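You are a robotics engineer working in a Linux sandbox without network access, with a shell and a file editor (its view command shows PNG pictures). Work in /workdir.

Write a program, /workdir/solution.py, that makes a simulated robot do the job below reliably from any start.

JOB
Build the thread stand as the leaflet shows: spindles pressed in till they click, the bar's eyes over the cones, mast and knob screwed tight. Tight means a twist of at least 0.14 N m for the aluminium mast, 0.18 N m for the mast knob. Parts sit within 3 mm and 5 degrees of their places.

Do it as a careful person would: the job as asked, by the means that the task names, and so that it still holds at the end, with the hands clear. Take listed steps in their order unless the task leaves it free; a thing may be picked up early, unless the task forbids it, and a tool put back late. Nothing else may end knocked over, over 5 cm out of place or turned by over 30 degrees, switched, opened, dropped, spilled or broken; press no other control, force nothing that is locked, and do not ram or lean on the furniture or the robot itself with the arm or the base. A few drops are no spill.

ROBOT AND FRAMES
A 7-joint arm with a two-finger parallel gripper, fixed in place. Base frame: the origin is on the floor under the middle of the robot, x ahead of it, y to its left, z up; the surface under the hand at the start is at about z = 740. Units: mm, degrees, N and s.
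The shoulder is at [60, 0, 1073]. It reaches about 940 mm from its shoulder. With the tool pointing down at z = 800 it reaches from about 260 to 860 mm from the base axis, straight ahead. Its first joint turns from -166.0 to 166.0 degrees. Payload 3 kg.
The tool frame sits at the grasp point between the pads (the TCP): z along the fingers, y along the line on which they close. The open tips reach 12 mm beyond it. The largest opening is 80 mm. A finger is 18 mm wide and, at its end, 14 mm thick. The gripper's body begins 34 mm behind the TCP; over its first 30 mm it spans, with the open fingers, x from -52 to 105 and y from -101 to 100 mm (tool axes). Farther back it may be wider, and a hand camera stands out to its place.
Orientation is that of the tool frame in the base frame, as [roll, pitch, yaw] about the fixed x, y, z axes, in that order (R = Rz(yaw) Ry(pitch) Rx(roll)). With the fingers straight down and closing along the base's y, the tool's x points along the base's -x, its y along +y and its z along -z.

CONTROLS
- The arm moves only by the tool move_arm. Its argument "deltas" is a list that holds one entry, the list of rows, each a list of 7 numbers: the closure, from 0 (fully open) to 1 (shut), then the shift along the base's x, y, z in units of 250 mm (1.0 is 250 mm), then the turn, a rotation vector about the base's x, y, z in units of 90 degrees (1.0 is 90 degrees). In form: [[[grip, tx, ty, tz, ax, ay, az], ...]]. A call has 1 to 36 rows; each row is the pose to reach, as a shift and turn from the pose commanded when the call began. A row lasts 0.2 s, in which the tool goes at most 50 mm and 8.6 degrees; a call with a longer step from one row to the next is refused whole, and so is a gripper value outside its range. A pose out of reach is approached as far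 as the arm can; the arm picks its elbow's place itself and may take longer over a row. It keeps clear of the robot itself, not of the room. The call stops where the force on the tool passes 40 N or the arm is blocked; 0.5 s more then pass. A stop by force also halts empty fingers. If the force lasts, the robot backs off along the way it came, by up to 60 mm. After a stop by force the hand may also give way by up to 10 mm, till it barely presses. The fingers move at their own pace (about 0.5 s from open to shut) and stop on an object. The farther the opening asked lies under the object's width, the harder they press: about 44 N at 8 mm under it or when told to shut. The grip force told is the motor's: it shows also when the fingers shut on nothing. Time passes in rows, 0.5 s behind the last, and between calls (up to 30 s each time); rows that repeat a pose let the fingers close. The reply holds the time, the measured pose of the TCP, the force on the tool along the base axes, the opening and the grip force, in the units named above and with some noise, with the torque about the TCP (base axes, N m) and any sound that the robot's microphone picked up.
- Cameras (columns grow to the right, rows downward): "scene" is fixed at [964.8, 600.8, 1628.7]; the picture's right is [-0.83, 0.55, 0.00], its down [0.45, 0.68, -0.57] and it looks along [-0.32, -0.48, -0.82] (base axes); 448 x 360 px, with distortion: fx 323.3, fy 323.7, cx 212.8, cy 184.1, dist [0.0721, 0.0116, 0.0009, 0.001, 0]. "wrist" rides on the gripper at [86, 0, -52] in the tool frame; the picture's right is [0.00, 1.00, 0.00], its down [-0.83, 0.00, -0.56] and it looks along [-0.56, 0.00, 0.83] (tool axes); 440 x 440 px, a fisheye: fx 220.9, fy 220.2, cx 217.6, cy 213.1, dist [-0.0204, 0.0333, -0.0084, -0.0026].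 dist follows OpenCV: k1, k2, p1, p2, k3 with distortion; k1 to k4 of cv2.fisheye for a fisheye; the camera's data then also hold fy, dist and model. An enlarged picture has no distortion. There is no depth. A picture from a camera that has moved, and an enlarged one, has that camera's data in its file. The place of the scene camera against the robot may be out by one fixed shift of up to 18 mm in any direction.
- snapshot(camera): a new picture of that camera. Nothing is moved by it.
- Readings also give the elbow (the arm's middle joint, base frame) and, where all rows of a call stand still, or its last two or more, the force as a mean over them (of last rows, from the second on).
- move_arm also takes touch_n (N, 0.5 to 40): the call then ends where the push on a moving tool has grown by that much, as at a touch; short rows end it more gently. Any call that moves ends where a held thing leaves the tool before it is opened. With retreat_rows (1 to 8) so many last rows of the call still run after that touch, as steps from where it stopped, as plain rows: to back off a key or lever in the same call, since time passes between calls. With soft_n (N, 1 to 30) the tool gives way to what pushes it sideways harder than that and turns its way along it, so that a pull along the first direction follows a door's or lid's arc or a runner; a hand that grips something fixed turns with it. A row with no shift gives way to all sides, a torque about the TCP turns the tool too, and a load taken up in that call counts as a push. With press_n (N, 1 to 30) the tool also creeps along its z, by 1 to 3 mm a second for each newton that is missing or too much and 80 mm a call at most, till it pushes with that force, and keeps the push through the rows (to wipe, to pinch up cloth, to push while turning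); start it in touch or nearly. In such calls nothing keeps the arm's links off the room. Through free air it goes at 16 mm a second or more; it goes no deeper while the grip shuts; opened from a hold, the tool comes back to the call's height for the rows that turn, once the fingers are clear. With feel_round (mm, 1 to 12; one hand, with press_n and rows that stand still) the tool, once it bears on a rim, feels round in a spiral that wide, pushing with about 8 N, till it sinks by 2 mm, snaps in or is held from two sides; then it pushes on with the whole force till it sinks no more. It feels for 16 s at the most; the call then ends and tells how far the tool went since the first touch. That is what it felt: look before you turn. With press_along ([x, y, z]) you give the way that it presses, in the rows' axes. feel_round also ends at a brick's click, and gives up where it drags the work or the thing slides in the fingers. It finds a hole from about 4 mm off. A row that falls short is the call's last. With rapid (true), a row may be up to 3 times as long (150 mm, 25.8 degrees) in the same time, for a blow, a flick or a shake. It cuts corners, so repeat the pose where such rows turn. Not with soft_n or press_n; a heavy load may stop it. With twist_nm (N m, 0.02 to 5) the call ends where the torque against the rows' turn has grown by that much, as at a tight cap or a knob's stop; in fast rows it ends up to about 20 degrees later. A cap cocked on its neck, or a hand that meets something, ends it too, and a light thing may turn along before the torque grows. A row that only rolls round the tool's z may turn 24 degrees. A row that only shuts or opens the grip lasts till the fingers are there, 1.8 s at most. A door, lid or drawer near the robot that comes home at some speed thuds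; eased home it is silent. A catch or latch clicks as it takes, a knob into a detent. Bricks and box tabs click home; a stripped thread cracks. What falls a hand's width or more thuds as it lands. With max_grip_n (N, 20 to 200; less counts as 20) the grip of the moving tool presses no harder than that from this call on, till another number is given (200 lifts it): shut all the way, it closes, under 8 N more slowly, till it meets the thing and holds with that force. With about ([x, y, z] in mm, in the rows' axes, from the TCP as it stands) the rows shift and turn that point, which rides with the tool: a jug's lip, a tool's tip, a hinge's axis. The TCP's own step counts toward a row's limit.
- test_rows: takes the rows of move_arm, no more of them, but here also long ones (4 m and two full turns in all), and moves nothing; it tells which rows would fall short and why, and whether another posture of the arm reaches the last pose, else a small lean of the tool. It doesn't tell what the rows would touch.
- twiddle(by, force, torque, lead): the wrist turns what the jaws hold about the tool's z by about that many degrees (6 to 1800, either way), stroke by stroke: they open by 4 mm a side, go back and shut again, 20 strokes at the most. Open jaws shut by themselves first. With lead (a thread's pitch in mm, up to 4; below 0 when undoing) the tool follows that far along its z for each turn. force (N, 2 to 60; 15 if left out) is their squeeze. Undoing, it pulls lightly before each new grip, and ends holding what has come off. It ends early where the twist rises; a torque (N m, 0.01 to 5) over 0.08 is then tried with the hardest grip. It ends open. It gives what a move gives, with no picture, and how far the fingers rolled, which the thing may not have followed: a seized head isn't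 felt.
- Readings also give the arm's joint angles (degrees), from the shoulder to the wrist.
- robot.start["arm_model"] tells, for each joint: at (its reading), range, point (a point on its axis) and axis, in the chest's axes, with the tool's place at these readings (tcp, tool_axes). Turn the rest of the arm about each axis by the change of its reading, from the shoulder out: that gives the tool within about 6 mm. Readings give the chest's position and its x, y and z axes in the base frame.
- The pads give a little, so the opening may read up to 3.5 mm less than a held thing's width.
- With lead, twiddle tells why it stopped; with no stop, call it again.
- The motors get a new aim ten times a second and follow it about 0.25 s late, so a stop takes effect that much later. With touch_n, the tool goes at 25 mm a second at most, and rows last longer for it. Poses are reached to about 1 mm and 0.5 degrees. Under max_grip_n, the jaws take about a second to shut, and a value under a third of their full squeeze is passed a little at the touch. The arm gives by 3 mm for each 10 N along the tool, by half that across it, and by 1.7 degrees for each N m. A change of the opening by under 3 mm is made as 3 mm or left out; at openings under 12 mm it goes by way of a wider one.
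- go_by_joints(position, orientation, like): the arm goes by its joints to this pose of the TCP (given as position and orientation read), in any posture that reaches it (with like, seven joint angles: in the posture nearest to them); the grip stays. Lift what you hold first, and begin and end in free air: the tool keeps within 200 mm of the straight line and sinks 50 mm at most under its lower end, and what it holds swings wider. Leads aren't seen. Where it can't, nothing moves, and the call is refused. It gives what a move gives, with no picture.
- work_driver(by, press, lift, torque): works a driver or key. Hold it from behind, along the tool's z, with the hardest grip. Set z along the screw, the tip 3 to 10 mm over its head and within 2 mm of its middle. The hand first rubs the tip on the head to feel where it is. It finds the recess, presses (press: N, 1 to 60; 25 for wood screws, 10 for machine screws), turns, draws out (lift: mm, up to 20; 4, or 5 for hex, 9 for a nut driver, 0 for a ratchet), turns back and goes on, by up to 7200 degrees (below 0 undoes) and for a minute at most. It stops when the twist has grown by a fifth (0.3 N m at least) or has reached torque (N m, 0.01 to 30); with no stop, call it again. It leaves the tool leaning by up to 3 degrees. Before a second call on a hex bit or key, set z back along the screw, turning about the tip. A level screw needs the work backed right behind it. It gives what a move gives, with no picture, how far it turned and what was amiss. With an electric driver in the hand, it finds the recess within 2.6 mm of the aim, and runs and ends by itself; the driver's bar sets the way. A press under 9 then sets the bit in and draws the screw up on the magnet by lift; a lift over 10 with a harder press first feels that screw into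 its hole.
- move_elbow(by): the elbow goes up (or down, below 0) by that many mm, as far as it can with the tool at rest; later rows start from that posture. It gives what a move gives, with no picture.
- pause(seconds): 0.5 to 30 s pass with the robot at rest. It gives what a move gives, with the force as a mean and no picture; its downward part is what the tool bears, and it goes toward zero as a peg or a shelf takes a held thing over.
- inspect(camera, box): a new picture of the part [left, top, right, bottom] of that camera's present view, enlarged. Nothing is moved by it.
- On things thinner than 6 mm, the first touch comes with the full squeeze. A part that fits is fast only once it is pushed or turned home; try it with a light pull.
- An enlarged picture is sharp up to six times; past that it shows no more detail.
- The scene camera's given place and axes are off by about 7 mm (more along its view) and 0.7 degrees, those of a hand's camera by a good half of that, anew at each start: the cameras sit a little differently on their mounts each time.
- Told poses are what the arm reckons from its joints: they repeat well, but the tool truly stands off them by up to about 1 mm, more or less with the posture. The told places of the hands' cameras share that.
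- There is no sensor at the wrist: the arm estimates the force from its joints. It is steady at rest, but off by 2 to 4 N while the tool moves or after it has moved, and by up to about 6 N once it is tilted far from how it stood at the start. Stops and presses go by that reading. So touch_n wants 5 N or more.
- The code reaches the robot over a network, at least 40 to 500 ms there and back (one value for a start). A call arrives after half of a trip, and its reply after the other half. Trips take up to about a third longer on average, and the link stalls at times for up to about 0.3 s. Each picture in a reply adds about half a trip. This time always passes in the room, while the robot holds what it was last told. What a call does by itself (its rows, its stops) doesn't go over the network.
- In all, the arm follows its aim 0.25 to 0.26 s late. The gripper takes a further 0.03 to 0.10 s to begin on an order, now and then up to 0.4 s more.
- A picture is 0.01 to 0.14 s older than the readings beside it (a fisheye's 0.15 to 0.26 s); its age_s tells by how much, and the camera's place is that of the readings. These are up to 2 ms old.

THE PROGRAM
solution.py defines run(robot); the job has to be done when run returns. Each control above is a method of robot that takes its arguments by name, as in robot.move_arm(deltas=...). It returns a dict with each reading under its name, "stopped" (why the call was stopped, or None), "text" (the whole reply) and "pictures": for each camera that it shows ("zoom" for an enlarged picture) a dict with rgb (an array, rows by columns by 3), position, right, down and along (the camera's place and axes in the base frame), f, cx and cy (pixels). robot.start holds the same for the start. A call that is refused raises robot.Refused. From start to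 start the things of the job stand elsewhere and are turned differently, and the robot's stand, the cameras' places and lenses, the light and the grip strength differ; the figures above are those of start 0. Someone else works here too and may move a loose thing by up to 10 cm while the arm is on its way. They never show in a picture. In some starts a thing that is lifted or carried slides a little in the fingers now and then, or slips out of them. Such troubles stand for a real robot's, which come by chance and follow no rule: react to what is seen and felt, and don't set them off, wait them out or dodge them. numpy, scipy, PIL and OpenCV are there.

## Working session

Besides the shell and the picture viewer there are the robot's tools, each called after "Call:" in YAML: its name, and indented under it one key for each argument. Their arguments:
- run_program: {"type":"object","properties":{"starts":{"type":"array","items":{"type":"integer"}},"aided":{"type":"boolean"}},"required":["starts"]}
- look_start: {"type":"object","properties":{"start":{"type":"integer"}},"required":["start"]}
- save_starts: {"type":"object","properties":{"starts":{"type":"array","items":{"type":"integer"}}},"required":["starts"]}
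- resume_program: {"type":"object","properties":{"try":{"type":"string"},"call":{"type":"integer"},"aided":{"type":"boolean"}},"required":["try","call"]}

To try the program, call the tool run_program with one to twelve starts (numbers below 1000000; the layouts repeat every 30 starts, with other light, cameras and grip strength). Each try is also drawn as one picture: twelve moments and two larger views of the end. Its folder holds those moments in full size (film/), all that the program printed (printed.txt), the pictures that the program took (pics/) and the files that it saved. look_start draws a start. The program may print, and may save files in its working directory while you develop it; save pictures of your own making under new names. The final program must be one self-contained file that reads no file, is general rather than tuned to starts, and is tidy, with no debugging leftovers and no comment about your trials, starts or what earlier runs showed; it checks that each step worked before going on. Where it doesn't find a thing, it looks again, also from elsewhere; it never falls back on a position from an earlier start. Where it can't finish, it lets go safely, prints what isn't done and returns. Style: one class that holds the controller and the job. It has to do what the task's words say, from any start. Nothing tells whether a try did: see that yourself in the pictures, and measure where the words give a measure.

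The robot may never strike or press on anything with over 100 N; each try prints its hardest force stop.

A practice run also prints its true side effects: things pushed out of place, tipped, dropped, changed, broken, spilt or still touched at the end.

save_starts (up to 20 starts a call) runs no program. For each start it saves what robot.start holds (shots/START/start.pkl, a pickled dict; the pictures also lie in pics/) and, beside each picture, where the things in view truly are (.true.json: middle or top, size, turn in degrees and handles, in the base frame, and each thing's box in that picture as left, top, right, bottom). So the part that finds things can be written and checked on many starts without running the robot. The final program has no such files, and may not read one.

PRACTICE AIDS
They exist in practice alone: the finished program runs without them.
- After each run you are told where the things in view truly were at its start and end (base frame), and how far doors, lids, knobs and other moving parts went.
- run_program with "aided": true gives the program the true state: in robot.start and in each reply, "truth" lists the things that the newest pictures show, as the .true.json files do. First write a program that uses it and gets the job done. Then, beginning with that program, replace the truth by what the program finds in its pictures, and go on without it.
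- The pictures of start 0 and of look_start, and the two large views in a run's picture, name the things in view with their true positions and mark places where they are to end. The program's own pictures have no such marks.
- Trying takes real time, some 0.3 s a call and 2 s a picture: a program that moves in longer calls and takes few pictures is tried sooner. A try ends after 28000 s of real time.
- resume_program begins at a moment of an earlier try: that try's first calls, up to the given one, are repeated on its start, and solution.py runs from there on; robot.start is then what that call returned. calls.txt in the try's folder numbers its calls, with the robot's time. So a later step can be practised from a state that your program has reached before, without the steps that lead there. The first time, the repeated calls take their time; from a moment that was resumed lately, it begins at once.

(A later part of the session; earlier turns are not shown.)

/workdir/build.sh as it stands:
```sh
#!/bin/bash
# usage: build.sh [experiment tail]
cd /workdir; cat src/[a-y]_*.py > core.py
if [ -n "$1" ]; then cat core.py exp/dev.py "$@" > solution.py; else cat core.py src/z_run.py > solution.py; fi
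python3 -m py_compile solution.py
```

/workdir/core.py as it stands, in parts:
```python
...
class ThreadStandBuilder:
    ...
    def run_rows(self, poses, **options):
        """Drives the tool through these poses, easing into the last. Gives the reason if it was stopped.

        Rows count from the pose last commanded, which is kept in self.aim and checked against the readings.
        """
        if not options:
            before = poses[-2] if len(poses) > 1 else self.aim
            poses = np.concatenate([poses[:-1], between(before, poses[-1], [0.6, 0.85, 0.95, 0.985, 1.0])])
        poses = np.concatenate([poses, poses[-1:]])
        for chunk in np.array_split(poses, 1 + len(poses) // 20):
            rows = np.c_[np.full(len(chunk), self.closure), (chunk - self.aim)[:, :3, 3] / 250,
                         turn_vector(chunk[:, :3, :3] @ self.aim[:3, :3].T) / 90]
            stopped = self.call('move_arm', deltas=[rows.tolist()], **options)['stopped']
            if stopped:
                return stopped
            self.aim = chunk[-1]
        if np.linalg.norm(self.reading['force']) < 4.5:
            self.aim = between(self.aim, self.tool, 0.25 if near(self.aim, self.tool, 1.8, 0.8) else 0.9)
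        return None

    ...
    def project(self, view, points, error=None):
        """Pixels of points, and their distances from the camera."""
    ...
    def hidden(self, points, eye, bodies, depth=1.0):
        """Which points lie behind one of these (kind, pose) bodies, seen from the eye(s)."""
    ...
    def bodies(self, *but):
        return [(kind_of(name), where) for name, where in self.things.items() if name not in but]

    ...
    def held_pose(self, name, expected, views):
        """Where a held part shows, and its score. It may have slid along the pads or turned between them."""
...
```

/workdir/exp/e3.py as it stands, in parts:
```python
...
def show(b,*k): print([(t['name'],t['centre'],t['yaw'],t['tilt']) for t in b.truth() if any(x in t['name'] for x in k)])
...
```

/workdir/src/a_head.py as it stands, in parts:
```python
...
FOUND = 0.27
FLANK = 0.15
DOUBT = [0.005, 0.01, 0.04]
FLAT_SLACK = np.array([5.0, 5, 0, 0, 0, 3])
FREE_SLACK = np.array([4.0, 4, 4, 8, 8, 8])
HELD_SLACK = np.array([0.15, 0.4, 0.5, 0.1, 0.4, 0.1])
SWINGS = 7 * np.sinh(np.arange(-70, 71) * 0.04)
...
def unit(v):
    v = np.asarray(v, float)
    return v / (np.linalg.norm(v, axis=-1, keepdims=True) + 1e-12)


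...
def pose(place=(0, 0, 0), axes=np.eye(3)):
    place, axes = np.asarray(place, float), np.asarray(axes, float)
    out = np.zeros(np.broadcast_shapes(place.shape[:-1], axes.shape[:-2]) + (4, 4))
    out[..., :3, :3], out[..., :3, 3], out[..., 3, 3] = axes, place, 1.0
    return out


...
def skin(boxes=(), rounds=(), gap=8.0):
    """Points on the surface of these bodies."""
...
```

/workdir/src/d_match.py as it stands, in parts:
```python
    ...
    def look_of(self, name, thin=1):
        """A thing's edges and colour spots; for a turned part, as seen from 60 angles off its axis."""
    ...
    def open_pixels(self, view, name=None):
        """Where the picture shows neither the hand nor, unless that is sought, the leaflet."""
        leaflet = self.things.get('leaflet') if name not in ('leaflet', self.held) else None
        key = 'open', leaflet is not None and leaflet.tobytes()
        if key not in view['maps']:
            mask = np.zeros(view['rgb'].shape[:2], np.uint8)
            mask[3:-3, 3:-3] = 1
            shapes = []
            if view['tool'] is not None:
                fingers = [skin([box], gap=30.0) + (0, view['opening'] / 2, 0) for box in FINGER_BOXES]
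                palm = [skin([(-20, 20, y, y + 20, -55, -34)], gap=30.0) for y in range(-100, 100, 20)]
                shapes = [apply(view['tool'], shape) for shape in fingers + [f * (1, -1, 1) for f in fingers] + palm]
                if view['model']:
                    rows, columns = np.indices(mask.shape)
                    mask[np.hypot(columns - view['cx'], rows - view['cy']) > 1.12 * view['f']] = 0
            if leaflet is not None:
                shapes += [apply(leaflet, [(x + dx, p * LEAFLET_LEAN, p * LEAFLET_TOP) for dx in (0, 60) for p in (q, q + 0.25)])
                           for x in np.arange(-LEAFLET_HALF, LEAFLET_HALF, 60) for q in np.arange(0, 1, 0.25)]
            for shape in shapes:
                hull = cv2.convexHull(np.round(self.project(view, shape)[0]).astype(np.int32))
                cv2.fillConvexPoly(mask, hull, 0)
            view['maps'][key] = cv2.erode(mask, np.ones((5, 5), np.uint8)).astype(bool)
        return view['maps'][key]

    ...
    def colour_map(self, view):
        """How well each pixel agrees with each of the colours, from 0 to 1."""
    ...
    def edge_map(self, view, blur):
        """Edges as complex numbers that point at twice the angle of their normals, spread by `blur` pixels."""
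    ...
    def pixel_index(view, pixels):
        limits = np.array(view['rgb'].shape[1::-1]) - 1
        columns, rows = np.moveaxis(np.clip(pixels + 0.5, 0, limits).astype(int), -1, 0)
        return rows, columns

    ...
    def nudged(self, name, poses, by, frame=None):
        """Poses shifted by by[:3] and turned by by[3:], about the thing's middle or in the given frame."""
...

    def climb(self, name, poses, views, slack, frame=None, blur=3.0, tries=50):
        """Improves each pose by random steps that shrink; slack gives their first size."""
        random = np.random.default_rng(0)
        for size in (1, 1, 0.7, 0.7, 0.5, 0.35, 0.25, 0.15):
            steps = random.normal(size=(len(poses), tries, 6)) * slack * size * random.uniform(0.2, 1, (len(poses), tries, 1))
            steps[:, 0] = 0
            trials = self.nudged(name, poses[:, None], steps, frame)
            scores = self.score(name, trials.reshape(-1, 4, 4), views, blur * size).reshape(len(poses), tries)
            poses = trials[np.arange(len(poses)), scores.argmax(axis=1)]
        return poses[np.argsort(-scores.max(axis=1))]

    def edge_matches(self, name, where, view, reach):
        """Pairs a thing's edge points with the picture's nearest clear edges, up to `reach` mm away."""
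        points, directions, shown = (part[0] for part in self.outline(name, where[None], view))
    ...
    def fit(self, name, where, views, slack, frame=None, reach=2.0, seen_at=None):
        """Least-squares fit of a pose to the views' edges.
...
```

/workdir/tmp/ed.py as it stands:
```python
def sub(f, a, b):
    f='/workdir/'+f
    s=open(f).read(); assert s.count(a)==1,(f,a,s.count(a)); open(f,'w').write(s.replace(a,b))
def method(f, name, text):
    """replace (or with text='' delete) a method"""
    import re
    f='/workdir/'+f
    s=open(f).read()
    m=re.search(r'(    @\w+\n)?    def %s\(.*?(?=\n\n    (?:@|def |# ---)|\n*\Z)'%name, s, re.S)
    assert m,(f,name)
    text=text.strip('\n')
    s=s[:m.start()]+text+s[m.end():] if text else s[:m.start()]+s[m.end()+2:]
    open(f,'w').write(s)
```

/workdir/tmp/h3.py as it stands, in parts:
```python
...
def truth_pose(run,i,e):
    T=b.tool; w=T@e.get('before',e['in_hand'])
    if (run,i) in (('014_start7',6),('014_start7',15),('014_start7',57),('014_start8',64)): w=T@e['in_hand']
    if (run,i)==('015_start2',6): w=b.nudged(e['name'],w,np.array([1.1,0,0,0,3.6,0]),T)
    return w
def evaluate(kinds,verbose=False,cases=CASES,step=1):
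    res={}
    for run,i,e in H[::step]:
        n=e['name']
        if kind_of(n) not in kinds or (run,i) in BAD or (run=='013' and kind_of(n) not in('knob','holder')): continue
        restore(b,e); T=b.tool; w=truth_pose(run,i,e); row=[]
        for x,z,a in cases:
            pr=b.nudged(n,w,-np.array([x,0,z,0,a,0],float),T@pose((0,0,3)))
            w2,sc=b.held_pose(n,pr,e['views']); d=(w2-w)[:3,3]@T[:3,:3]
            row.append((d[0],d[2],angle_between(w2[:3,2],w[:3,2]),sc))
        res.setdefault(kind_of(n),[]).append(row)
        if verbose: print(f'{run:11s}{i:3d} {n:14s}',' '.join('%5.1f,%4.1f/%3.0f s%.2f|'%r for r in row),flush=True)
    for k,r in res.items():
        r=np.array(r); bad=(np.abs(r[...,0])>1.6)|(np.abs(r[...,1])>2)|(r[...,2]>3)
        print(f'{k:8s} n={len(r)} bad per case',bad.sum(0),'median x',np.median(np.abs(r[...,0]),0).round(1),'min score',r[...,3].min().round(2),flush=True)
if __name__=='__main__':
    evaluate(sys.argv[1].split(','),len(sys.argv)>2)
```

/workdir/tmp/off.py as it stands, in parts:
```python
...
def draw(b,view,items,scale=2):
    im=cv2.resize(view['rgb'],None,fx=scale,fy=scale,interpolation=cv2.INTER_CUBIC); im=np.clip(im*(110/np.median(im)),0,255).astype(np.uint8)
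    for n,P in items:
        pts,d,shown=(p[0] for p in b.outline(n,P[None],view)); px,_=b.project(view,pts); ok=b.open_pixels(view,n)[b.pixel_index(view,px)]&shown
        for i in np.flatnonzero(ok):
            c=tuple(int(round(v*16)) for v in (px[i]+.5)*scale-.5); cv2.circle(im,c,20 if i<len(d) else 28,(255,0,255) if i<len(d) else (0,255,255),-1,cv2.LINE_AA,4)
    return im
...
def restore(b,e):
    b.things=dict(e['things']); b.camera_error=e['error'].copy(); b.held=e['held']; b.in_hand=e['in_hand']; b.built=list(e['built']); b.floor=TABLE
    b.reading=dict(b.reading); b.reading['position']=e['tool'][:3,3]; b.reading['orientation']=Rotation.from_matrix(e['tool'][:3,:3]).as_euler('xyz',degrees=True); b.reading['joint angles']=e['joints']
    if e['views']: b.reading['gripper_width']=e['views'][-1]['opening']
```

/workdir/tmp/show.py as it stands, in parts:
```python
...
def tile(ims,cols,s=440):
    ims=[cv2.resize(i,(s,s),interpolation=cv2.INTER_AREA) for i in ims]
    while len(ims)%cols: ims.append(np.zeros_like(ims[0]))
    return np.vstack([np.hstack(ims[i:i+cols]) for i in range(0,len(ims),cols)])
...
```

```bash
cd /workdir; python3 - <<'E'
import sys; sys.path.insert(0,'tmp')
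from ed import *
sub('src/d_match.py',"palm = [skin([(-20, 20, y, y + 20, -55, -34)], gap=30.0)","palm = [skin([(-20, 20, y, y + 20, -55, -31.5)], gap=30.0)")
E
./build.sh exp/job.py; cd tmp; (python3 h3.py spindle,mast  > o1 &  python3 h3.py holder,cone,bar v > o2; wait); cat o1 o2
```

```text
spindle  n=13 bad per case [0 0 0 0 2 3 3] median x [0.2 0.2 0.2 0.2 0.3 0.4 0.4] min score 0.2
mast     n=5 bad per case [1 1 1 1 2 1 1] median x [0.1 0.1 0.1 0.1 0.2 0.1 0.3] min score 0.28
013         21 first holder     0.2,-0.7/  0 s0.46|   0.2,-0.7/  0 s0.45|   0.2,-0.7/  0 s0.45|   0.4,-0.7/  1 s0.41|   1.0, 0.0/  4 s0.34|  -0.1,-0.5/  0 s0.36|  -1.4,-0.0/  0 s0.27|
013         28 second holder    0.3, 0.6/  0 s0.44|   0.3, 0.6/  0 s0.43|   0.3, 0.6/  0 s0.43|   1.0, 0.7/  2 s0.38|   1.0, 2.1/  4 s0.36|  -0.2, 1.0/  1 s0.31|   0.6, 3.1/  5 s0.27|
014_start7  29 first holder     0.1,-0.5/  0 s0.39|   0.1,-0.5/  0 s0.38|   0.1,-0.5/  0 s0.38|   0.3,-0.5/  1 s0.33|   0.9,-0.2/  4 s0.33|  -0.1,-0.3/  1 s0.31|   0.3, 0.4/  4 s0.23|
014_start7  36 second holder    0.1,-0.4/  0 s0.35|   0.1,-0.4/  0 s0.35|   0.1,-0.4/  0 s0.34|  -0.7,-0.3/  2 s0.29|   0.8,-0.1/  3 s0.28|  -0.2,-0.2/  1 s0.28|  -0.7, 0.2/  1 s0.24|
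014_start7  43 red cone         0.3,-0.4/  0 s0.46|   0.2,-0.5/  0 s0.47|   0.1,-0.6/  0 s0.46|  -0.6,-0.9/  1 s0.43|   0.2,-0.5/  1 s0.36|   0.1,-0.2/  0 s0.40|   0.2,-0.1/  1 s0.33|
014_start7  50 blue cone        0.0,-0.8/  0 s0.39|  -0.2,-1.0/  0 s0.39|  -0.2,-1.1/  0 s0.39|  -0.6,-1.2/  1 s0.39|  -0.2,-0.4/  0 s0.35|  -0.1,-0.5/  0 s0.33|  -0.4,-0.2/  1 s0.33|
014_start7  57 bar             -0.1,-0.1/  0 s0.53|  -0.1,-0.0/  0 s0.52|  -0.1,-0.1/  0 s0.52|  -0.4, 0.4/  1 s0.51|  -0.7, 0.3/  0 s0.47|  -0.6, 0.3/  0 s0.46|  -1.2, 0.7/  1 s0.44|
014_start7  59 bar             -0.1,-0.1/  0 s0.53|  -0.1,-0.1/  0 s0.52|  -0.1,-0.1/  0 s0.52|  -0.3, 0.3/  0 s0.52|  -0.7, 0.3/  0 s0.47|  -0.6, 0.2/  0 s0.46|   5.2,-4.6/ 35 s0.22|
014_start8  25 first holder     0.3,-0.0/  0 s0.38|   0.3,-0.0/  0 s0.38|   0.2,-0.0/  0 s0.37|  -0.7, 0.1/  2 s0.31|   1.0, 0.5/  4 s0.28|  -0.3, 0.3/  0 s0.28|  -1.4, 0.7/  0 s0.23|
014_start8  32 second holder    0.2,-0.4/  0 s0.38|   0.2,-0.3/  0 s0.37|   0.2,-0.4/  0 s0.37|   0.2,-0.4/  0 s0.32|   0.9, 0.1/  4 s0.29|  -0.2,-0.1/  1 s0.30|  -1.0, 0.4/  1 s0.23|
014_start8  39 red cone        -0.6,-0.8/  1 s0.41|  -0.9,-0.3/  1 s0.43|  -0.9,-0.3/  1 s0.43|  -0.9,-0.4/  1 s0.39|  -0.7,-0.1/  0 s0.38|  -0.9,-0.2/  0 s0.37|  -0.8, 0.0/  0 s0.35|
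014_start8  46 blue cone       -0.7,-0.2/  1 s0.50|  -0.4,-0.2/  0 s0.48|  -0.4,-0.2/  0 s0.48|  -0.9,-0.2/  1 s0.50|  -0.6, 0.0/  0 s0.43|  -0.6,-0.1/  0 s0.43|  -0.8, 0.2/  0 s0.41|
014_start8  53 bar              0.0,-0.2/  0 s0.45|   0.0,-0.2/  0 s0.44|   0.0,-0.2/  0 s0.44|  -0.0,-0.2/  0 s0.40|  -0.6, 0.2/  0 s0.39|  -0.5, 0.1/  0 s0.38|  -1.2, 0.6/  1 s0.36|
015_start0  23 first holder    -0.1,-0.2/  0 s0.48|  -0.1,-0.2/  0 s0.47|  -0.1,-0.2/  0 s0.47|  -0.1,-0.2/  0 s0.42|  -0.5, 0.1/  0 s0.42|  -0.5, 0.1/  0 s0.41|  -1.0, 0.4/  1 s0.38|
015_start0  30 second holder    0.0,-0.0/  0 s0.49|   0.0,-0.0/  0 s0.48|   0.0,-0.0/  0 s0.47|  -0.7,-0.0/  2 s0.43|  -0.3, 0.3/  1 s0.43|  -0.2, 0.3/  1 s0.42|  -1.1, 0.6/  0 s0.38|
015_start0  37 red cone        -0.2, 0.1/  0 s0.48|  -0.2, 0.1/  0 s0.48|  -0.2, 0.1/  0 s0.47|  -1.4, 0.1/  1 s0.48|  -0.4, 0.3/  0 s0.41|  -1.0, 0.2/  1 s0.43|  -0.8, 0.5/  0 s0.39|
015_start0  44 blue cone        0.3, 0.1/  0 s0.48|   0.3, 0.1/  0 s0.47|   0.3, 0.1/  0 s0.46|   0.3, 0.1/  0 s0.43|  -0.1, 0.3/  0 s0.42|   0.1, 0.3/  0 s0.41|  -0.5, 0.6/  1 s0.38|
015_start0  51 bar             -0.0, 0.3/  0 s0.54|   0.5,-0.0/  0 s0.53|   0.8,-6.1/ 18 s0.50|   1.9,-6.5/ 17 s0.52|   1.2,-6.2/ 17 s0.52|   1.1,-6.2/ 18 s0.51|   0.0,-6.6/ 16 s0.60|
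015_start1  25 first holder     0.2, 0.2/  0 s0.44|   0.2, 0.2/  0 s0.43|   0.2, 0.2/  0 s0.42|   0.2, 0.2/  0 s0.39|   0.9, 0.8/  4 s0.36|  -0.2, 0.5/  0 s0.36|  -0.1, 1.2/  3 s0.27|
015_start1  32 second holder   -0.1, 0.1/  0 s0.46|  -0.1, 0.1/  0 s0.46|  -0.1, 0.1/  0 s0.45|  -0.5, 0.0/  1 s0.45|  -0.5, 0.4/  0 s0.39|  -0.6, 0.3/  0 s0.39|  -1.4, 0.8/  0 s0.33|
015_start1  38 red cone         0.4,-1.0/  1 s0.42|  -2.5,-5.4/  3 s0.38|  -4.9,-17.7/  9 s0.25|  -1.1,-0.9/  1 s0.42|  -1.1,-1.1/  1 s0.40|  -2.5,-7.6/  5 s0.41|  -1.9,-4.5/  3 s0.36|
015_start1  45 blue cone       -1.1, 0.0/  1 s0.54|  -0.8,-0.0/  0 s0.53|  -0.8,-0.0/  0 s0.52|  -1.2,-0.0/  1 s0.53|  -0.8, 0.2/  0 s0.46|  -0.8, 0.1/  0 s0.45|  -0.9, 0.4/  0 s0.43|
015_start1  52 bar              6.4, 7.0/ 36 s0.61|   4.5, 8.2/ 37 s0.55|  -1.1,12.6/ 36 s0.60|   6.4, 7.3/ 36 s0.55|   5.8, 7.4/ 36 s0.61|   3.4, 9.3/ 36 s0.61|   3.8, 8.9/ 36 s0.61|
015_start2  14 bar             -0.0,-0.9/  0 s0.56|  -0.0,-0.9/  0 s0.56|  -0.0,-0.9/  0 s0.55|   0.0,-0.9/  0 s0.51|  -0.7,-0.5/  0 s0.51|  -0.5,-0.6/  0 s0.50|   5.9, 6.8/ 30 s0.51|
015_start2  28 bar             -0.1,-0.4/  0 s0.63|  -0.1,-0.3/  0 s0.62|  -0.1,-0.4/  0 s0.62|  -0.2,-0.2/  0 s0.63|  -0.6,-0.0/  0 s0.58|   2.7,-5.7/ 31 s0.60|   3.0,-5.8/ 31 s0.59|
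015_start2  43 bar             -0.0, 0.1/  0 s0.62|  -0.0, 0.1/  0 s0.61|  -0.0, 0.1/  0 s0.61|  -0.0, 0.1/  0 s0.57|  -0.6, 0.5/  0 s0.55|  -0.4, 0.4/  0 s0.55|   2.9,-4.8/ 31 s0.52|
015_start5  23 first holder     0.1,-0.2/  0 s0.44|   0.1,-0.2/  0 s0.44|   0.1,-0.2/  0 s0.43|   0.2,-0.2/  0 s0.39|   0.8, 0.2/  4 s0.37|  -0.2, 0.1/  0 s0.37|  -1.0, 0.6/  1 s0.32|
015_start5  33 second holder   -0.2,-0.0/  0 s0.62|  -1.3, 1.5/  1 s0.53|   2.9,-19.0/  0 s0.19|  -0.4,-0.3/  1 s0.61|  -0.7, 0.7/  0 s0.54|  -3.0, 5.8/  5 s0.29|  -2.8, 4.6/  4 s0.32|
015_start5  40 red cone         0.4,-0.2/  0 s0.43|   0.4,-0.1/  0 s0.43|   0.4,-0.1/  0 s0.42|  -1.5,-0.2/  1 s0.51|  -1.0, 0.1/  0 s0.46|  -1.4,-0.1/  1 s0.46|  -1.2, 0.3/  0 s0.43|
015_start5  47 blue cone       -1.0,-1.1/  1 s0.49|  -1.0,-1.1/  1 s0.48|  -1.0,-1.1/  1 s0.48|  -1.1,-1.2/  1 s0.49|  -1.2,-0.8/  0 s0.43|  -1.2,-1.0/  1 s0.43|  -1.1, 0.0/  0 s0.43|
015_start5  54 bar             14.8,20.6/ 20 s0.64|  14.9,20.6/ 20 s0.64|   4.1,-3.3/  0 s0.53|  14.7,20.7/ 20 s0.64|   8.4,11.5/ 15 s0.55|  14.6,20.9/ 20 s0.64|  13.9,21.5/ 20 s0.66|
holder   n=12 bad per case [0 0 1 0 8 1 3] median x [0.1 0.2 0.1 0.4 0.9 0.2 1. ] min score 0.19
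cone     n=10 bad per case [0 1 1 0 0 1 1] median x [0.4 0.4 0.4 1.  0.7 0.8 0.8] min score 0.25
bar      n=9 bad per case [2 2 3 3 3 4 7] median x [0.1 0.1 0.1 0.3 0.7 0.6 3. ] min score 0.22
```

```bash
cd /workdir/tmp; cat > v9.py <<'E'
from h3 import *
ims=[]
for run,i,e in H:
    if (run,i) in (('015_start5',54),('015_start1',38),('015_start5',33)):
        restore(b,e); w=truth_pose(run,i,e); w2=b.held_pose(e['name'],w,e['views'])[0]
        for v in e['views']: ims.append(draw(b,v,[(e['name'],w)],2))
        if e['name']=='bar': ims.append(draw(b,v,[(e['name'],w2)],2))
Image.fromarray(tile(ims[:6],3,600)).save('/workdir/tmp/a.png')
E
python3 v9.py
```

```text
(no output)
```

View /workdir/tmp/a.png

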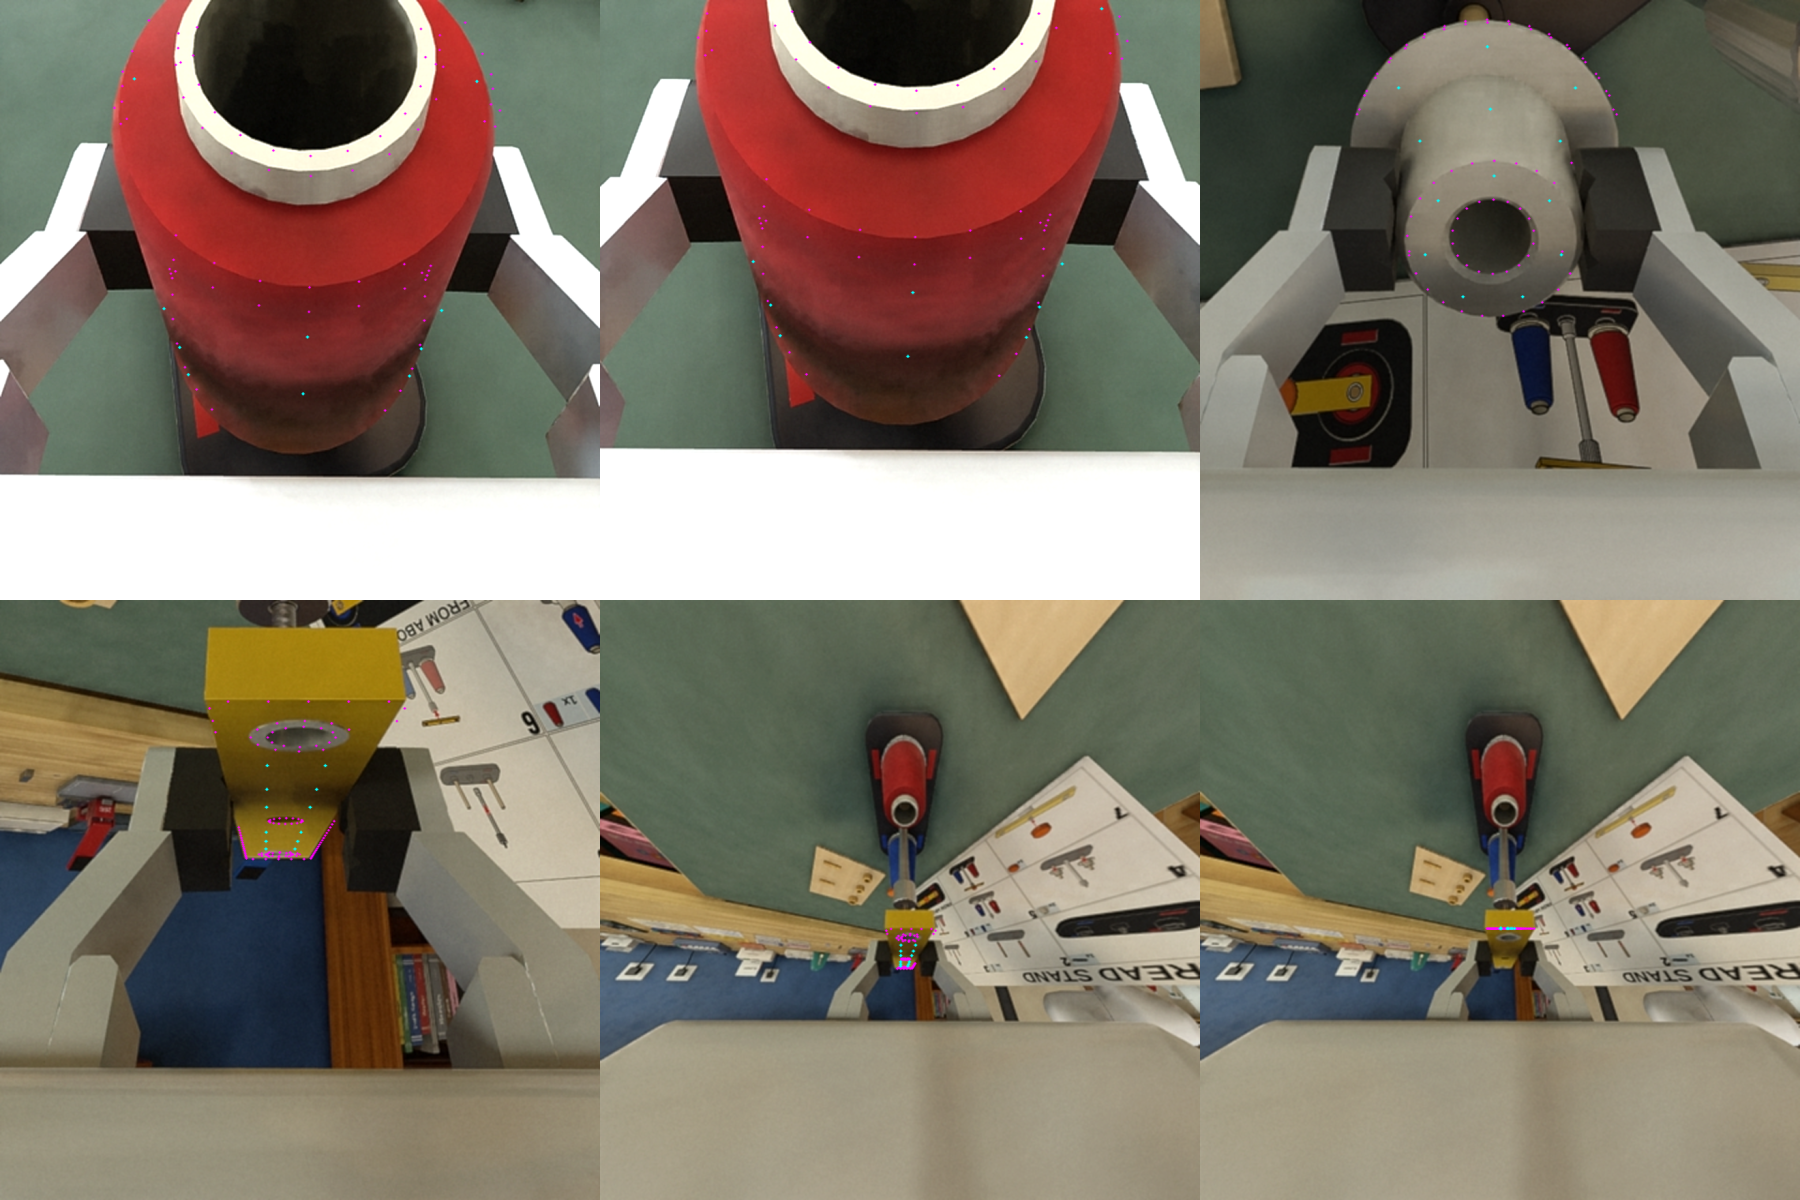

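```bash
cd /workdir; python3 - <<'E'
import sys; sys.path.insert(0,'tmp')
from ed import *
method('src/d_match.py','score','''
    def evidence(self, name, poses, view, blur, thin=1, covered=None):
        """What a view says for a thing at each of these poses.

        Per edge point: how well it lies on an edge (within `blur` mm), the angle that it spans, its distance, whether
        the thing shows it and whether the view does. Then the sum of the spots' colour matches, and their number.
        """
        points, directions, shown = self.outline(name, poses, view, thin)
        count = directions.shape[1]
        pixels, distance = self.project(view, points)
        along = (self.project(view, points[:, :count] + directions)[0] - pixels[:, :count]) @ (1, 1j)
        length = np.abs(along) + 1e-9
        rows, columns = self.pixel_index(view, pixels)
        seen = shown & self.open_pixels(view, name)[rows, columns]
        if covered is not None:
            seen &= ~covered
        field = self.edge_map(view, blur * view['f'] / np.median(distance))[rows[:, :count], columns[:, :count]]
        spots = self.colour_map(view)[self.look_of(name, thin)[3], rows[:, count:], columns[:, count:]]
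        return (-(field * np.conj(along / length) ** 2).real, length / view['f'], distance[:, :count], shown[:, :count],
                seen[:, :count], (spots * seen[:, count:]).sum(axis=1), seen[:, count:].sum(axis=1))

    def covers(self, name, poses, views):
        """For each view and pose, which of a thing's points lie behind other things."""
        return [self.hidden(self.outline(name, poses, view)[0], view['eye'], self.bodies(name, 'leaflet')) for view in views]

    def score(self, name, poses, views, blur=0.6, thin=1, covers=None):
        """How well a thing at each of these poses explains the views' edges and colours, from 0 to 1."""
        if covers is None:
            covers = self.covers(name, poses, views) if len(poses) == 1 and thin == 1 else [None] * len(views)
        sums = np.zeros((5, len(poses)))
        for view, covered in zip(views, covers):
            edges, span, distance, shown, seen, *spots = self.evidence(name, poses, view, blur, thin, covered)
            length = span * distance
            sums += [(edges * length * seen).sum(axis=1), (length * seen).sum(axis=1), *spots,
                     (length * shown).sum(axis=1) / len(views)]
        least = sums[4] * (0.3 if len(views) == 1 else 0.9)
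        off_colour = 0.85 * (1 - sums[2] / np.maximum(sums[3], 1))
        return np.maximum(sums[0], 0) / np.maximum(sums[1], least) * (1 - off_colour)

    def held_support(self, name, poses, views, blur):
        """How much of the views' edges a held part explains at each pose, and how much of its outline they show."""
        weight = np.where(np.abs(self.look_of(name)[1][..., 2]).max(axis=0) > 0.5, FLANK, 1)
        sums = np.zeros((2, len(poses)))
        for view in views:
            edges, span, distance, _, seen, _, _ = self.evidence(name, poses, view, blur)
            span = span * weight * seen * (distance / 100) ** POWER
            sums += [((edges - BASE) * span).sum(axis=1), span.sum(axis=1)]
        return sums
''')
method('src/d_match.py','climb','''
    def climb(self, name, poses, views, slack, frame=None, blur=3.0, tries=50):
        """Improves each pose by random steps that shrink; slack gives their first size."""
        random = np.random.default_rng(0)
        covers = [np.repeat(covered, tries, axis=0) for covered in self.covers(name, poses, views)]
        for size in (1, 1, 0.7, 0.7, 0.5, 0.35, 0.25, 0.15):
            steps = random.normal(size=(len(poses), tries, 6)) * slack * size * random.uniform(0.2, 1, (len(poses), tries, 1))
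            steps[:, 0] = 0
            trials = self.nudged(name, poses[:, None], steps, frame)
            scores = self.score(name, trials.reshape(-1, 4, 4), views, blur * size, covers=covers).reshape(len(poses), tries)
            poses = trials[np.arange(len(poses)), scores.argmax(axis=1)]
        return poses[np.argsort(-scores.max(axis=1))]
''')
sub('src/a_head.py',"FLANK = 0.15\n","FLANK = 0.15\nBASE = 0.1\nPOWER = 0.5\n")
method('src/g_handle.py','held_pose','''
    def held_pose(self, name, expected, views, swings=SWINGS):
        """Where a held part shows, and its score. It may have slid along the pads or turned between them."""
        pads = self.tool @ pose((0, 0, 3))
        slides, swings = (grid.ravel() for grid in np.meshgrid(np.arange(-8, 26, 0.75), swings))
        by = np.outer(slides, np.r_[unit(pads[2, :3] * (-1, 0, -1)), 0, 0, 0]) + np.outer(swings, (0, 0, 0, 0, 1, 0))
        poses = self.nudged(name, expected, by, pads)
        doubt = DOUBT[0] * np.log1p(np.abs(slides)) + DOUBT[1] * np.log1p(np.abs(swings)) + DOUBT[2] * (swings != 0)
        support, outline = self.held_support(name, poses, views, 0.7)
        outline = outline[doubt.argmin()]
        results = []
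        for best in {np.argmax(support / outline - doubt - (np.abs(swings) > limit)) for limit in (0, 5, 20, 90)}:
            where = self.fit(name, poses[best], views, HELD_SLACK, pads, 1.5)
            results.append((where, self.held_support(name, where[None], views, 0.5)[0, 0] / outline - doubt[best]))
        return max(results, key=lambda result: result[1])
''')
E
./build.sh exp/job.py; cd tmp; cat >> h3.py <<'E'
E
sed -i "s/^if __name__=='__main__':/if __name__=='__main__':\n    import os\n    for kv in os.environ.get('SET','').split(): exec('core.'+kv)/" h3.py
time (python3 h3.py spindle,mast,knob  > o1 &  python3 h3.py holder,cone,bar > o2; wait); cat o1 o2
```

```text
knob     n=11 bad per case [1 0 0 0 7 0 0] median x [0.  0.  0.  0.4 0.2 0.3 1.2] min score 0.34
spindle  n=13 bad per case [0 0 0 0 2 2 3] median x [0.2 0.2 0.2 0.2 0.3 0.4 0.4] min score 0.09
mast     n=5 bad per case [1 1 1 1 2 2 1] median x [0.1 0.1 0.1 0.1 0.2 0.1 0.3] min score 0.17
holder   n=12 bad per case [0 0 1 0 4 1 2] median x [0.1 0.2 0.1 0.4 0.6 0.3 1.3] min score 0.11
cone     n=10 bad per case [0 1 1 0 1 1 1] median x [0.4 0.4 0.4 0.9 0.7 0.9 0.8] min score 0.2
bar      n=9 bad per case [0 0 2 0 1 1 2] median x [0.  0.1 0.1 0.  0.7 0.5 1.2] min score 0.32
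real	1m11.396s
user	1m53.995s
sys	0m6.067s
```

```bash
cd /workdir/tmp; (SET="POWER=0" python3 h3.py spindle,mast,knob,holder,cone,bar  > o1 &  SET="POWER=1 FLANK=0.4" python3 h3.py spindle,mast,knob,holder,cone,bar > o2; wait); cat o1; echo; cat o2;  python3 h3.py spindle,mast,bar,knob v | awk '{print}' | grep -E "014_start7|015_start5|013" | cut -c1-190
```

```text
holder   n=12 bad per case [0 0 1 0 6 1 2] median x [0.1 0.2 0.1 0.4 0.8 0.3 1.3] min score 0.1
knob     n=11 bad per case [0 0 0 1 7 0 0] median x [0.  0.  0.  0.4 0.2 0.3 1.2] min score 0.33
spindle  n=13 bad per case [0 0 0 4 2 2 3] median x [0.2 0.2 0.2 0.9 0.3 0.4 0.4] min score 0.08
mast     n=5 bad per case [1 1 1 1 2 1 1] median x [0.1 0.1 0.1 0.1 0.2 0.1 0.3] min score 0.17
cone     n=10 bad per case [0 1 1 0 1 1 1] median x [0.4 0.4 0.4 0.9 0.7 0.9 0.8] min score 0.19
bar      n=9 bad per case [0 0 2 0 1 1 2] median x [0.  0.1 0.1 0.  0.7 0.5 1.2] min score 0.21

013         56 knob            -0.0,-0.0/  0 s0.51|   0.0,-0.0/  0 s0.51|   0.1,-0.0/  0 s0.51|  -0.5, 0.2/  2 s0.45|  -1.1, 0.6/  2 s0.43|  -0.8, 0.4/  2 s0.39|  -1.6, 0.7/  1 s0.38|
014_start7   6 first spindle    0.9, 0.1/  0 s0.34|   0.9, 0.1/  0 s0.33|   0.9, 0.1/  0 s0.25|   0.9, 0.1/  1 s0.29|   5.5, 0.2/  4 s0.30|   0.8, 0.4/  1 s0.28|   0.6, 0.9/  1 s0.27|
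014_start7   8 first spindle    1.0,-0.2/  1 s0.39|   1.0,-0.2/  1 s0.38|   1.0,-0.2/  1 s0.28|   1.0,-0.2/  1 s0.33|  12.2,-1.0/  8 s0.25|   0.9, 0.2/  1 s0.30|  11.9,-0.5/  8 s0.24|
014_start7  15 second spindle  -0.2, 0.0/  0 s0.28|  -0.2, 0.0/  0 s0.27|  -0.2, 0.0/  0 s0.93|  -0.3,-0.0/  0 s0.23|  -0.4, 0.3/  0 s0.23|  13.4,-3.5/ 10 s0.09|  20.1,-4.7/ 16 s0.17|
014_start7  17 second spindle  -0.1, 0.2/  0 s0.30|  -0.1, 0.2/  0 s0.28|  -0.1, 0.2/  0 s0.97|  -0.1, 0.2/  0 s0.24|  -0.3, 0.5/  0 s0.24|  16.7,-5.6/ 13 s0.18|  21.4,-6.5/ 17 s0.28|
014_start7  22 mast             1.2,-0.5/  1 s0.31|   1.3,-0.5/  1 s0.41|   1.2,-0.5/  1 s0.36|   1.3,-0.5/  1 s0.26|  11.8,-0.1/  4 s0.17|  -5.2,-0.7/  2 s0.17|   1.4, 0.1/  1 s0.38|
014_start7  57 bar             -0.1,-0.1/  0 s0.44|  -0.1,-0.0/  0 s0.44|  -0.1,-0.1/  0 s0.44|  -0.2, 0.0/  0 s0.38|  -0.7, 0.3/  0 s0.41|  -0.6, 0.3/  0 s0.36|  -1.2, 0.7/  1 s0.45|
014_start7  59 bar             -0.1,-0.1/  0 s0.44|  -0.1,-0.1/  0 s0.44|  -0.1,-0.1/  0 s0.44|  -0.3, 0.3/  0 s0.43|  -0.7, 0.3/  0 s0.41|  -0.6, 0.2/  0 s0.37|  -1.2, 0.7/  0 s0.45|
014_start7  66 knob            -0.0,-0.1/  0 s0.40|  -0.1,-0.1/  0 s0.41|  -0.0,-0.1/  0 s0.41|  -0.5,-0.4/  2 s0.34|  -0.6, 0.2/  1 s0.39|  -0.4, 0.1/  1 s0.34|  -1.5, 0.7/  1 s0.43|
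015_start5   6 first spindle    0.2,-0.3/  0 s0.46|   0.2,-0.3/  0 s0.54|   0.2,-0.3/  0 s1.51|   0.2,-0.3/  0 s0.40|   0.0, 0.0/  0 s0.42|   0.0, 0.0/  0 s0.51|  -0.2, 0.3/  1 s0.61|
015_start5  11 second spindle   0.6, 0.3/  0 s0.43|   0.6, 0.3/  0 s0.42|   0.6, 0.3/  0 s1.46|   0.6, 0.3/  0 s0.37|   0.5, 0.7/  1 s0.37|   0.5, 0.6/  1 s0.38|   0.3, 1.0/  1 s0.46|
015_start5  16 mast             2.0, 0.4/  1 s0.41|   2.0, 0.4/  1 s0.54|   2.0, 0.4/  1 s0.46|   2.1, 0.4/  1 s0.36|   2.1, 0.7/  1 s0.35|   2.1, 0.7/  1 s0.47|   2.2, 1.0/  1 s0.52|
015_start5  54 bar              0.1, 0.2/  0 s0.48|   1.0,-0.9/  0 s0.48|   4.1,-3.3/  0 s0.51|   0.1, 0.2/  0 s0.39|  14.3,21.1/ 20 s0.63|  14.6,20.9/ 20 s0.45|  13.9,21.5/ 20 s0.63|
015_start5  61 knob             0.0, 0.1/  1 s0.46|   0.0, 0.1/  0 s0.47|   0.0, 0.0/  0 s0.46|   0.3, 0.2/  2 s0.41|   0.1, 0.6/  4 s0.41|  -0.4, 0.5/  1 s0.42|  -1.2, 1.0/  1 s0.48|bash:  4500 Killed                     SET="POWER=1 FLANK=0.4" python3 h3.py spindle,mast,knob,holder,cone,bar > o2
```

```bash
cd /workdir; python3 - <<'E'
import sys; sys.path.insert(0,'tmp')
from ed import *
method('src/g_handle.py','held_pose','''
    def held_pose(self, name, expected, views, swings=SWINGS):
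        """Where a held part shows, and its score. It may have slid along the pads or turned between them."""
        pads = self.tool @ pose((0, 0, 3))
        expected = self.fit(name, expected, views, HELD_SLACK * (0, 2, 0, 2, 0, 0), pads)
        slides, swings = (grid.ravel() for grid in np.meshgrid(np.arange(-7.5, 26, 0.75), swings))
        by = np.outer(slides, np.r_[unit(pads[2, :3] * (-1, 0, -1)), 0, 0, 0]) + np.outer(swings, (0, 0, 0, 0, 1, 0))
        poses = self.nudged(name, expected, by, pads)
        doubt = DOUBT[0] * np.log1p(np.abs(slides)) + DOUBT[1] * np.log1p(np.abs(swings)) + DOUBT[2] * (swings != 0)
        support, outline = np.hstack([self.held_support(name, some, views, 0.7) for some in np.array_split(poses, 9)])
        outline = outline[swings == 0].max()
        results = []
        for best in {np.argmax(support / outline - doubt - (np.abs(swings) > limit)) for limit in (0, 5, 20, 90)}:
            where = self.fit(name, poses[best], views, HELD_SLACK, pads, 1.5)
            results.append((where, self.held_support(name, where[None], views, 0.5)[0, 0] / outline - doubt[best]))
        return max(results, key=lambda result: result[1])
''')
E
./build.sh exp/job.py; cd tmp; sed -i "s/^        res.setdefault/        for v in e['views']: v['maps'].clear()\n        res.setdefault/" h3.py
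(python3 h3.py spindle,mast,knob v > o1 &  SET="SWINGS[:]=0 ThreadStandBuilder.held_pose.__defaults__=([0.0],)" python3 - > o2 <<'E'
from h3 import *
ThreadStandBuilder.held_pose.__defaults__=([0.0],)
evaluate(['spindle','mast','knob','holder','cone','bar'],False,[(0,0,0),(0,3.3,0),(0,7,0),(0,12.4,0),(0,18,0),(0,-3,0)])
E
wait); grep -E "start7|n=" o1; cat o2
```

```text
014_start7   6 first spindle    0.9, 0.1/  1 s0.18|   0.9, 0.1/  1 s0.21|   0.9, 0.1/  1 s0.25|  -3.1,-0.1/  2 s0.13|   5.5, 0.2/  4 s0.15|   0.7, 0.4/  1 s0.11|   5.1, 0.6/  4 s0.12|
014_start7   8 first spindle    1.0,-0.2/  1 s0.31|   1.0,-0.2/  1 s0.30|   1.0,-0.2/  1 s0.26|   1.0,-0.2/  1 s0.26|   0.9, 0.2/  1 s0.26|   0.9, 0.1/  1 s0.20|   0.7, 0.6/  1 s0.24|
014_start7  15 second spindle  -0.2, 0.0/  0 s0.28|  -0.2, 0.0/  0 s0.28|  -0.2,-0.0/  0 s0.28|  -0.2, 0.0/  0 s0.23|  -0.4, 0.3/  0 s0.24|  -0.4, 0.2/  0 s0.19|  -0.6, 0.6/  1 s0.24|
014_start7  17 second spindle  -0.1, 0.2/  0 s0.30|  -0.1, 0.2/  0 s0.29|  -0.1, 0.2/  0 s0.28|  -0.1, 0.2/  0 s0.24|  -0.3, 0.5/  1 s0.25|  16.4,-5.7/ 13 s0.17|  21.9,-6.7/ 17 s0.26|
014_start7  22 mast             1.3,-0.5/  1 s0.31|   1.3,-0.5/  1 s0.31|   1.3,-0.5/  1 s0.31|   1.4,-0.5/  1 s0.25|   1.4,-0.2/  1 s0.24|   1.4,-0.2/  1 s0.24|  12.5, 0.9/  5 s0.14|
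014_start7  66 knob            -0.1,-0.1/  0 s0.38|  -0.0,-0.2/  0 s0.36|   0.0,-0.2/  0 s0.34|   0.2,-0.3/  1 s0.31|  -0.6, 0.2/  0 s0.36|  -0.7, 0.2/  1 s0.29|   4.6,-11.0/ 37 s0.31|
knob     n=11 bad per case [0 0 0 0 7 0 2] median x [0.  0.  0.  0.4 0.2 0.4 1.1] min score 0.29
spindle  n=13 bad per case [0 0 0 1 1 1 2] median x [0.2 0.2 0.2 0.4 0.3 0.4 0.5] min score 0.11
mast     n=5 bad per case [1 1 1 1 2 2 2] median x [0.1 0.1 0.1 0.1 1.4 1.4 0.3] min score 0.13
holder   n=12 bad per case [0 0 1 1 1 0] median x [0.1 0.1 0.1 0.1 0.1 0.2] min score 0.08
knob     n=11 bad per case [0 0 0 0 0 0] median x [0. 0. 0. 0. 0. 0.] min score 0.25
spindle  n=13 bad per case [0 0 0 0 0 0] median x [0.2 0.2 0.2 0.2 0.2 0.2] min score 0.17
mast     n=5 bad per case [1 1 1 1 1 1] median x [0.1 0.1 0.1 0.1 0.1 0.1] min score 0.24
cone     n=10 bad per case [0 1 1 1 1 1] median x [0.3 0.5 0.4 0.5 0.4 0.4] min score 0.02
bar      n=9 bad per case [0 0 1 2 2 0] median x [0.  0.1 0.1 0.1 0.1 0.1] min score 0.21
```

```bash
cd /workdir; for r in 014_start7 014_start8 015_start0 015_start1 015_start5; do echo == $r; awk '/lower .* spindle/{p=1} /MOUNT/{p=0} p' runs/$r/printed.txt | sed -e 's/T\[[^]]*\]//; s/stopped in row.*line, as far along as the tool/STOP/; s/(array.*//; s/move_arm//' | cut -c1-200 | grep -E "lower|touch_n|press_n"; done
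```

```text
== 014_start7
[104s cpu 24] lower first spindle [575.62 472.48 859.47] 
  #46  {'touch_n': 10} p[575.6, 473.4, 859.3] d[-0.   0.9  3.8] F[0.1, -1.4, 7.4]  w11.0 g36.2
  #47  {'touch_n': 29} p[576.4, 474.6, 855.0] d[0. 0. 0.] F[-3.1, -3.6, 4.5]  w11.3 g35.9 heard: snap STOP got
[159s cpu 29] lower second spindle [508.78 378.59 841.93] 
  #76  {'touch_n': 10} p[509.1, 379.0, 852.4] d[0. 0. 0.] F[0.3, -1.0, 0.7]  w11.6 g35.8 STOP got
  #77  {'press_n': 14, 'feel_round': 4, 'press_along': [0, 0, -1]} p[509.6, 378.9, 840.3] d[0. 0. 0.] F[0.36, -1.65, 7.84]  w11.6 g36.0 the tool went since the first touch: [0.9, -0.3, -2.0]
  #78  {'touch_n': 29} p[510.7, 379.0, 839.0] d[0. 0. 0.] F[-4.7, -3.1, 5.0]  w11.6 g36.0 heard: snap STOP got
== 014_start8
[120s cpu 29] lower first spindle [638.43 -57.94 841.9 ] 
  #51  {'touch_n': 10} p[638.4, -57.7, 852.5] d[0. 0. 0.] F[-1.1, 0.5, -0.9]  w12.2 g23.2 STOP got
  #52  {'press_n': 14, 'feel_round': 4, 'press_along': [0, 0, -1]} p[640.2, -57.4, 839.8] d[0. 0. 0.] F[-0.93, -0.61, 6.97]  w12.2 g23.0 the tool went since the first touch: [1.5, 1.0, -1.7] heard: sn
[170s cpu 32] lower second spindle [753.61 -61.45 842.74] 
  #73  {'touch_n': 10} p[754.3, -61.0, 842.2] d[0.7 0.5 3.5] F[-0.9, 0.6, 5.9]  w11.8 g23.0
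  #74  {'touch_n': 29} p[755.2, -62.7, 826.8] d[ 1.6 -1.2 17.1] F[-10.1, 0.5, 29.6]  w11.8 g22.9 heard: snap
== 015_start0
[114s cpu 31] lower first spindle [807.78  86.94 842.49] 
  #46  {'touch_n': 10} p[808.4, 86.8, 842.1] d[ 0.6 -0.1  3.6] F[-2.1, 1.0, 7.2]  w11.9 g43.9
  #47  {'touch_n': 29} p[809.2, 87.1, 840.9] d[0. 0. 0.] F[-2.4, 0.3, 2.6]  w11.9 g44.2 heard: snap STOP got
[158s cpu 35] lower second spindle [766.27 196.15 842.58] 
  #66  {'touch_n': 10} p[766.3, 196.3, 842.1] d[0.  0.2 3.5] F[-1.0, -0.2, 6.1]  w11.5 g43.8
  #67  {'touch_n': 29} p[767.4, 196.3, 840.6] d[0. 0. 0.] F[-6.7, -0.7, 2.6]  w11.5 g42.9 heard: snap STOP got
== 015_start1
[108s cpu 30] lower first spindle [546.6  543.64 842.49] 
  #45  {'touch_n': 10} p[547.0, 544.3, 842.1] d[0.4 0.7 3.6] F[-1.1, -0.1, 5.8]  w12.0 g30.3
  #46  {'touch_n': 29} p[547.4, 544.4, 840.6] d[0. 0. 0.] F[-2.6, -0.7, 2.7]  w12.0 g30.0 heard: snap STOP got
[155s cpu 34] lower second spindle [654.48 499.47 842.49] 
  #68  {'touch_n': 10} p[654.3, 499.7, 841.8] d[-0.2  0.2  3.3] F[-0.9, 0.3, 6.6]  w11.8 g29.8
  #69  {'touch_n': 29} p[656.1, 499.2, 829.6] d[0. 0. 0.] F[0.9, -1.5, -7.1]  w11.5 g29.9 heard: snap STOP got
== 015_start5
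[98s cpu 31] lower first spindle [623.84 472.04 842.06] 
  #41  {'touch_n': 10} p[624.1, 472.1, 841.9] d[0.3 0.1 3.8] F[-2.1, 0.2, 5.7]  w12.0 g31.1
  #42  {'touch_n': 29} p[623.5, 472.8, 827.5] d[0. 0. 0.] F[-4.9, -2.4, -1.1]  w12.0 g30.5 heard: snap STOP got
[136s cpu 34] lower second spindle [510.52 497.69 842.79] 
  #61  {'touch_n': 10} p[510.3, 497.8, 842.7] d[0. 0. 0.] F[-1.4, 0.5, 1.5]  w11.6 g31.1 STOP got
  #62  {'touch_n': 29} p[512.3, 499.8, 841.5] d[0. 0. 0.] F[-4.3, -3.5, 2.8]  w11.6 g31.0 heard: snap STOP got
```

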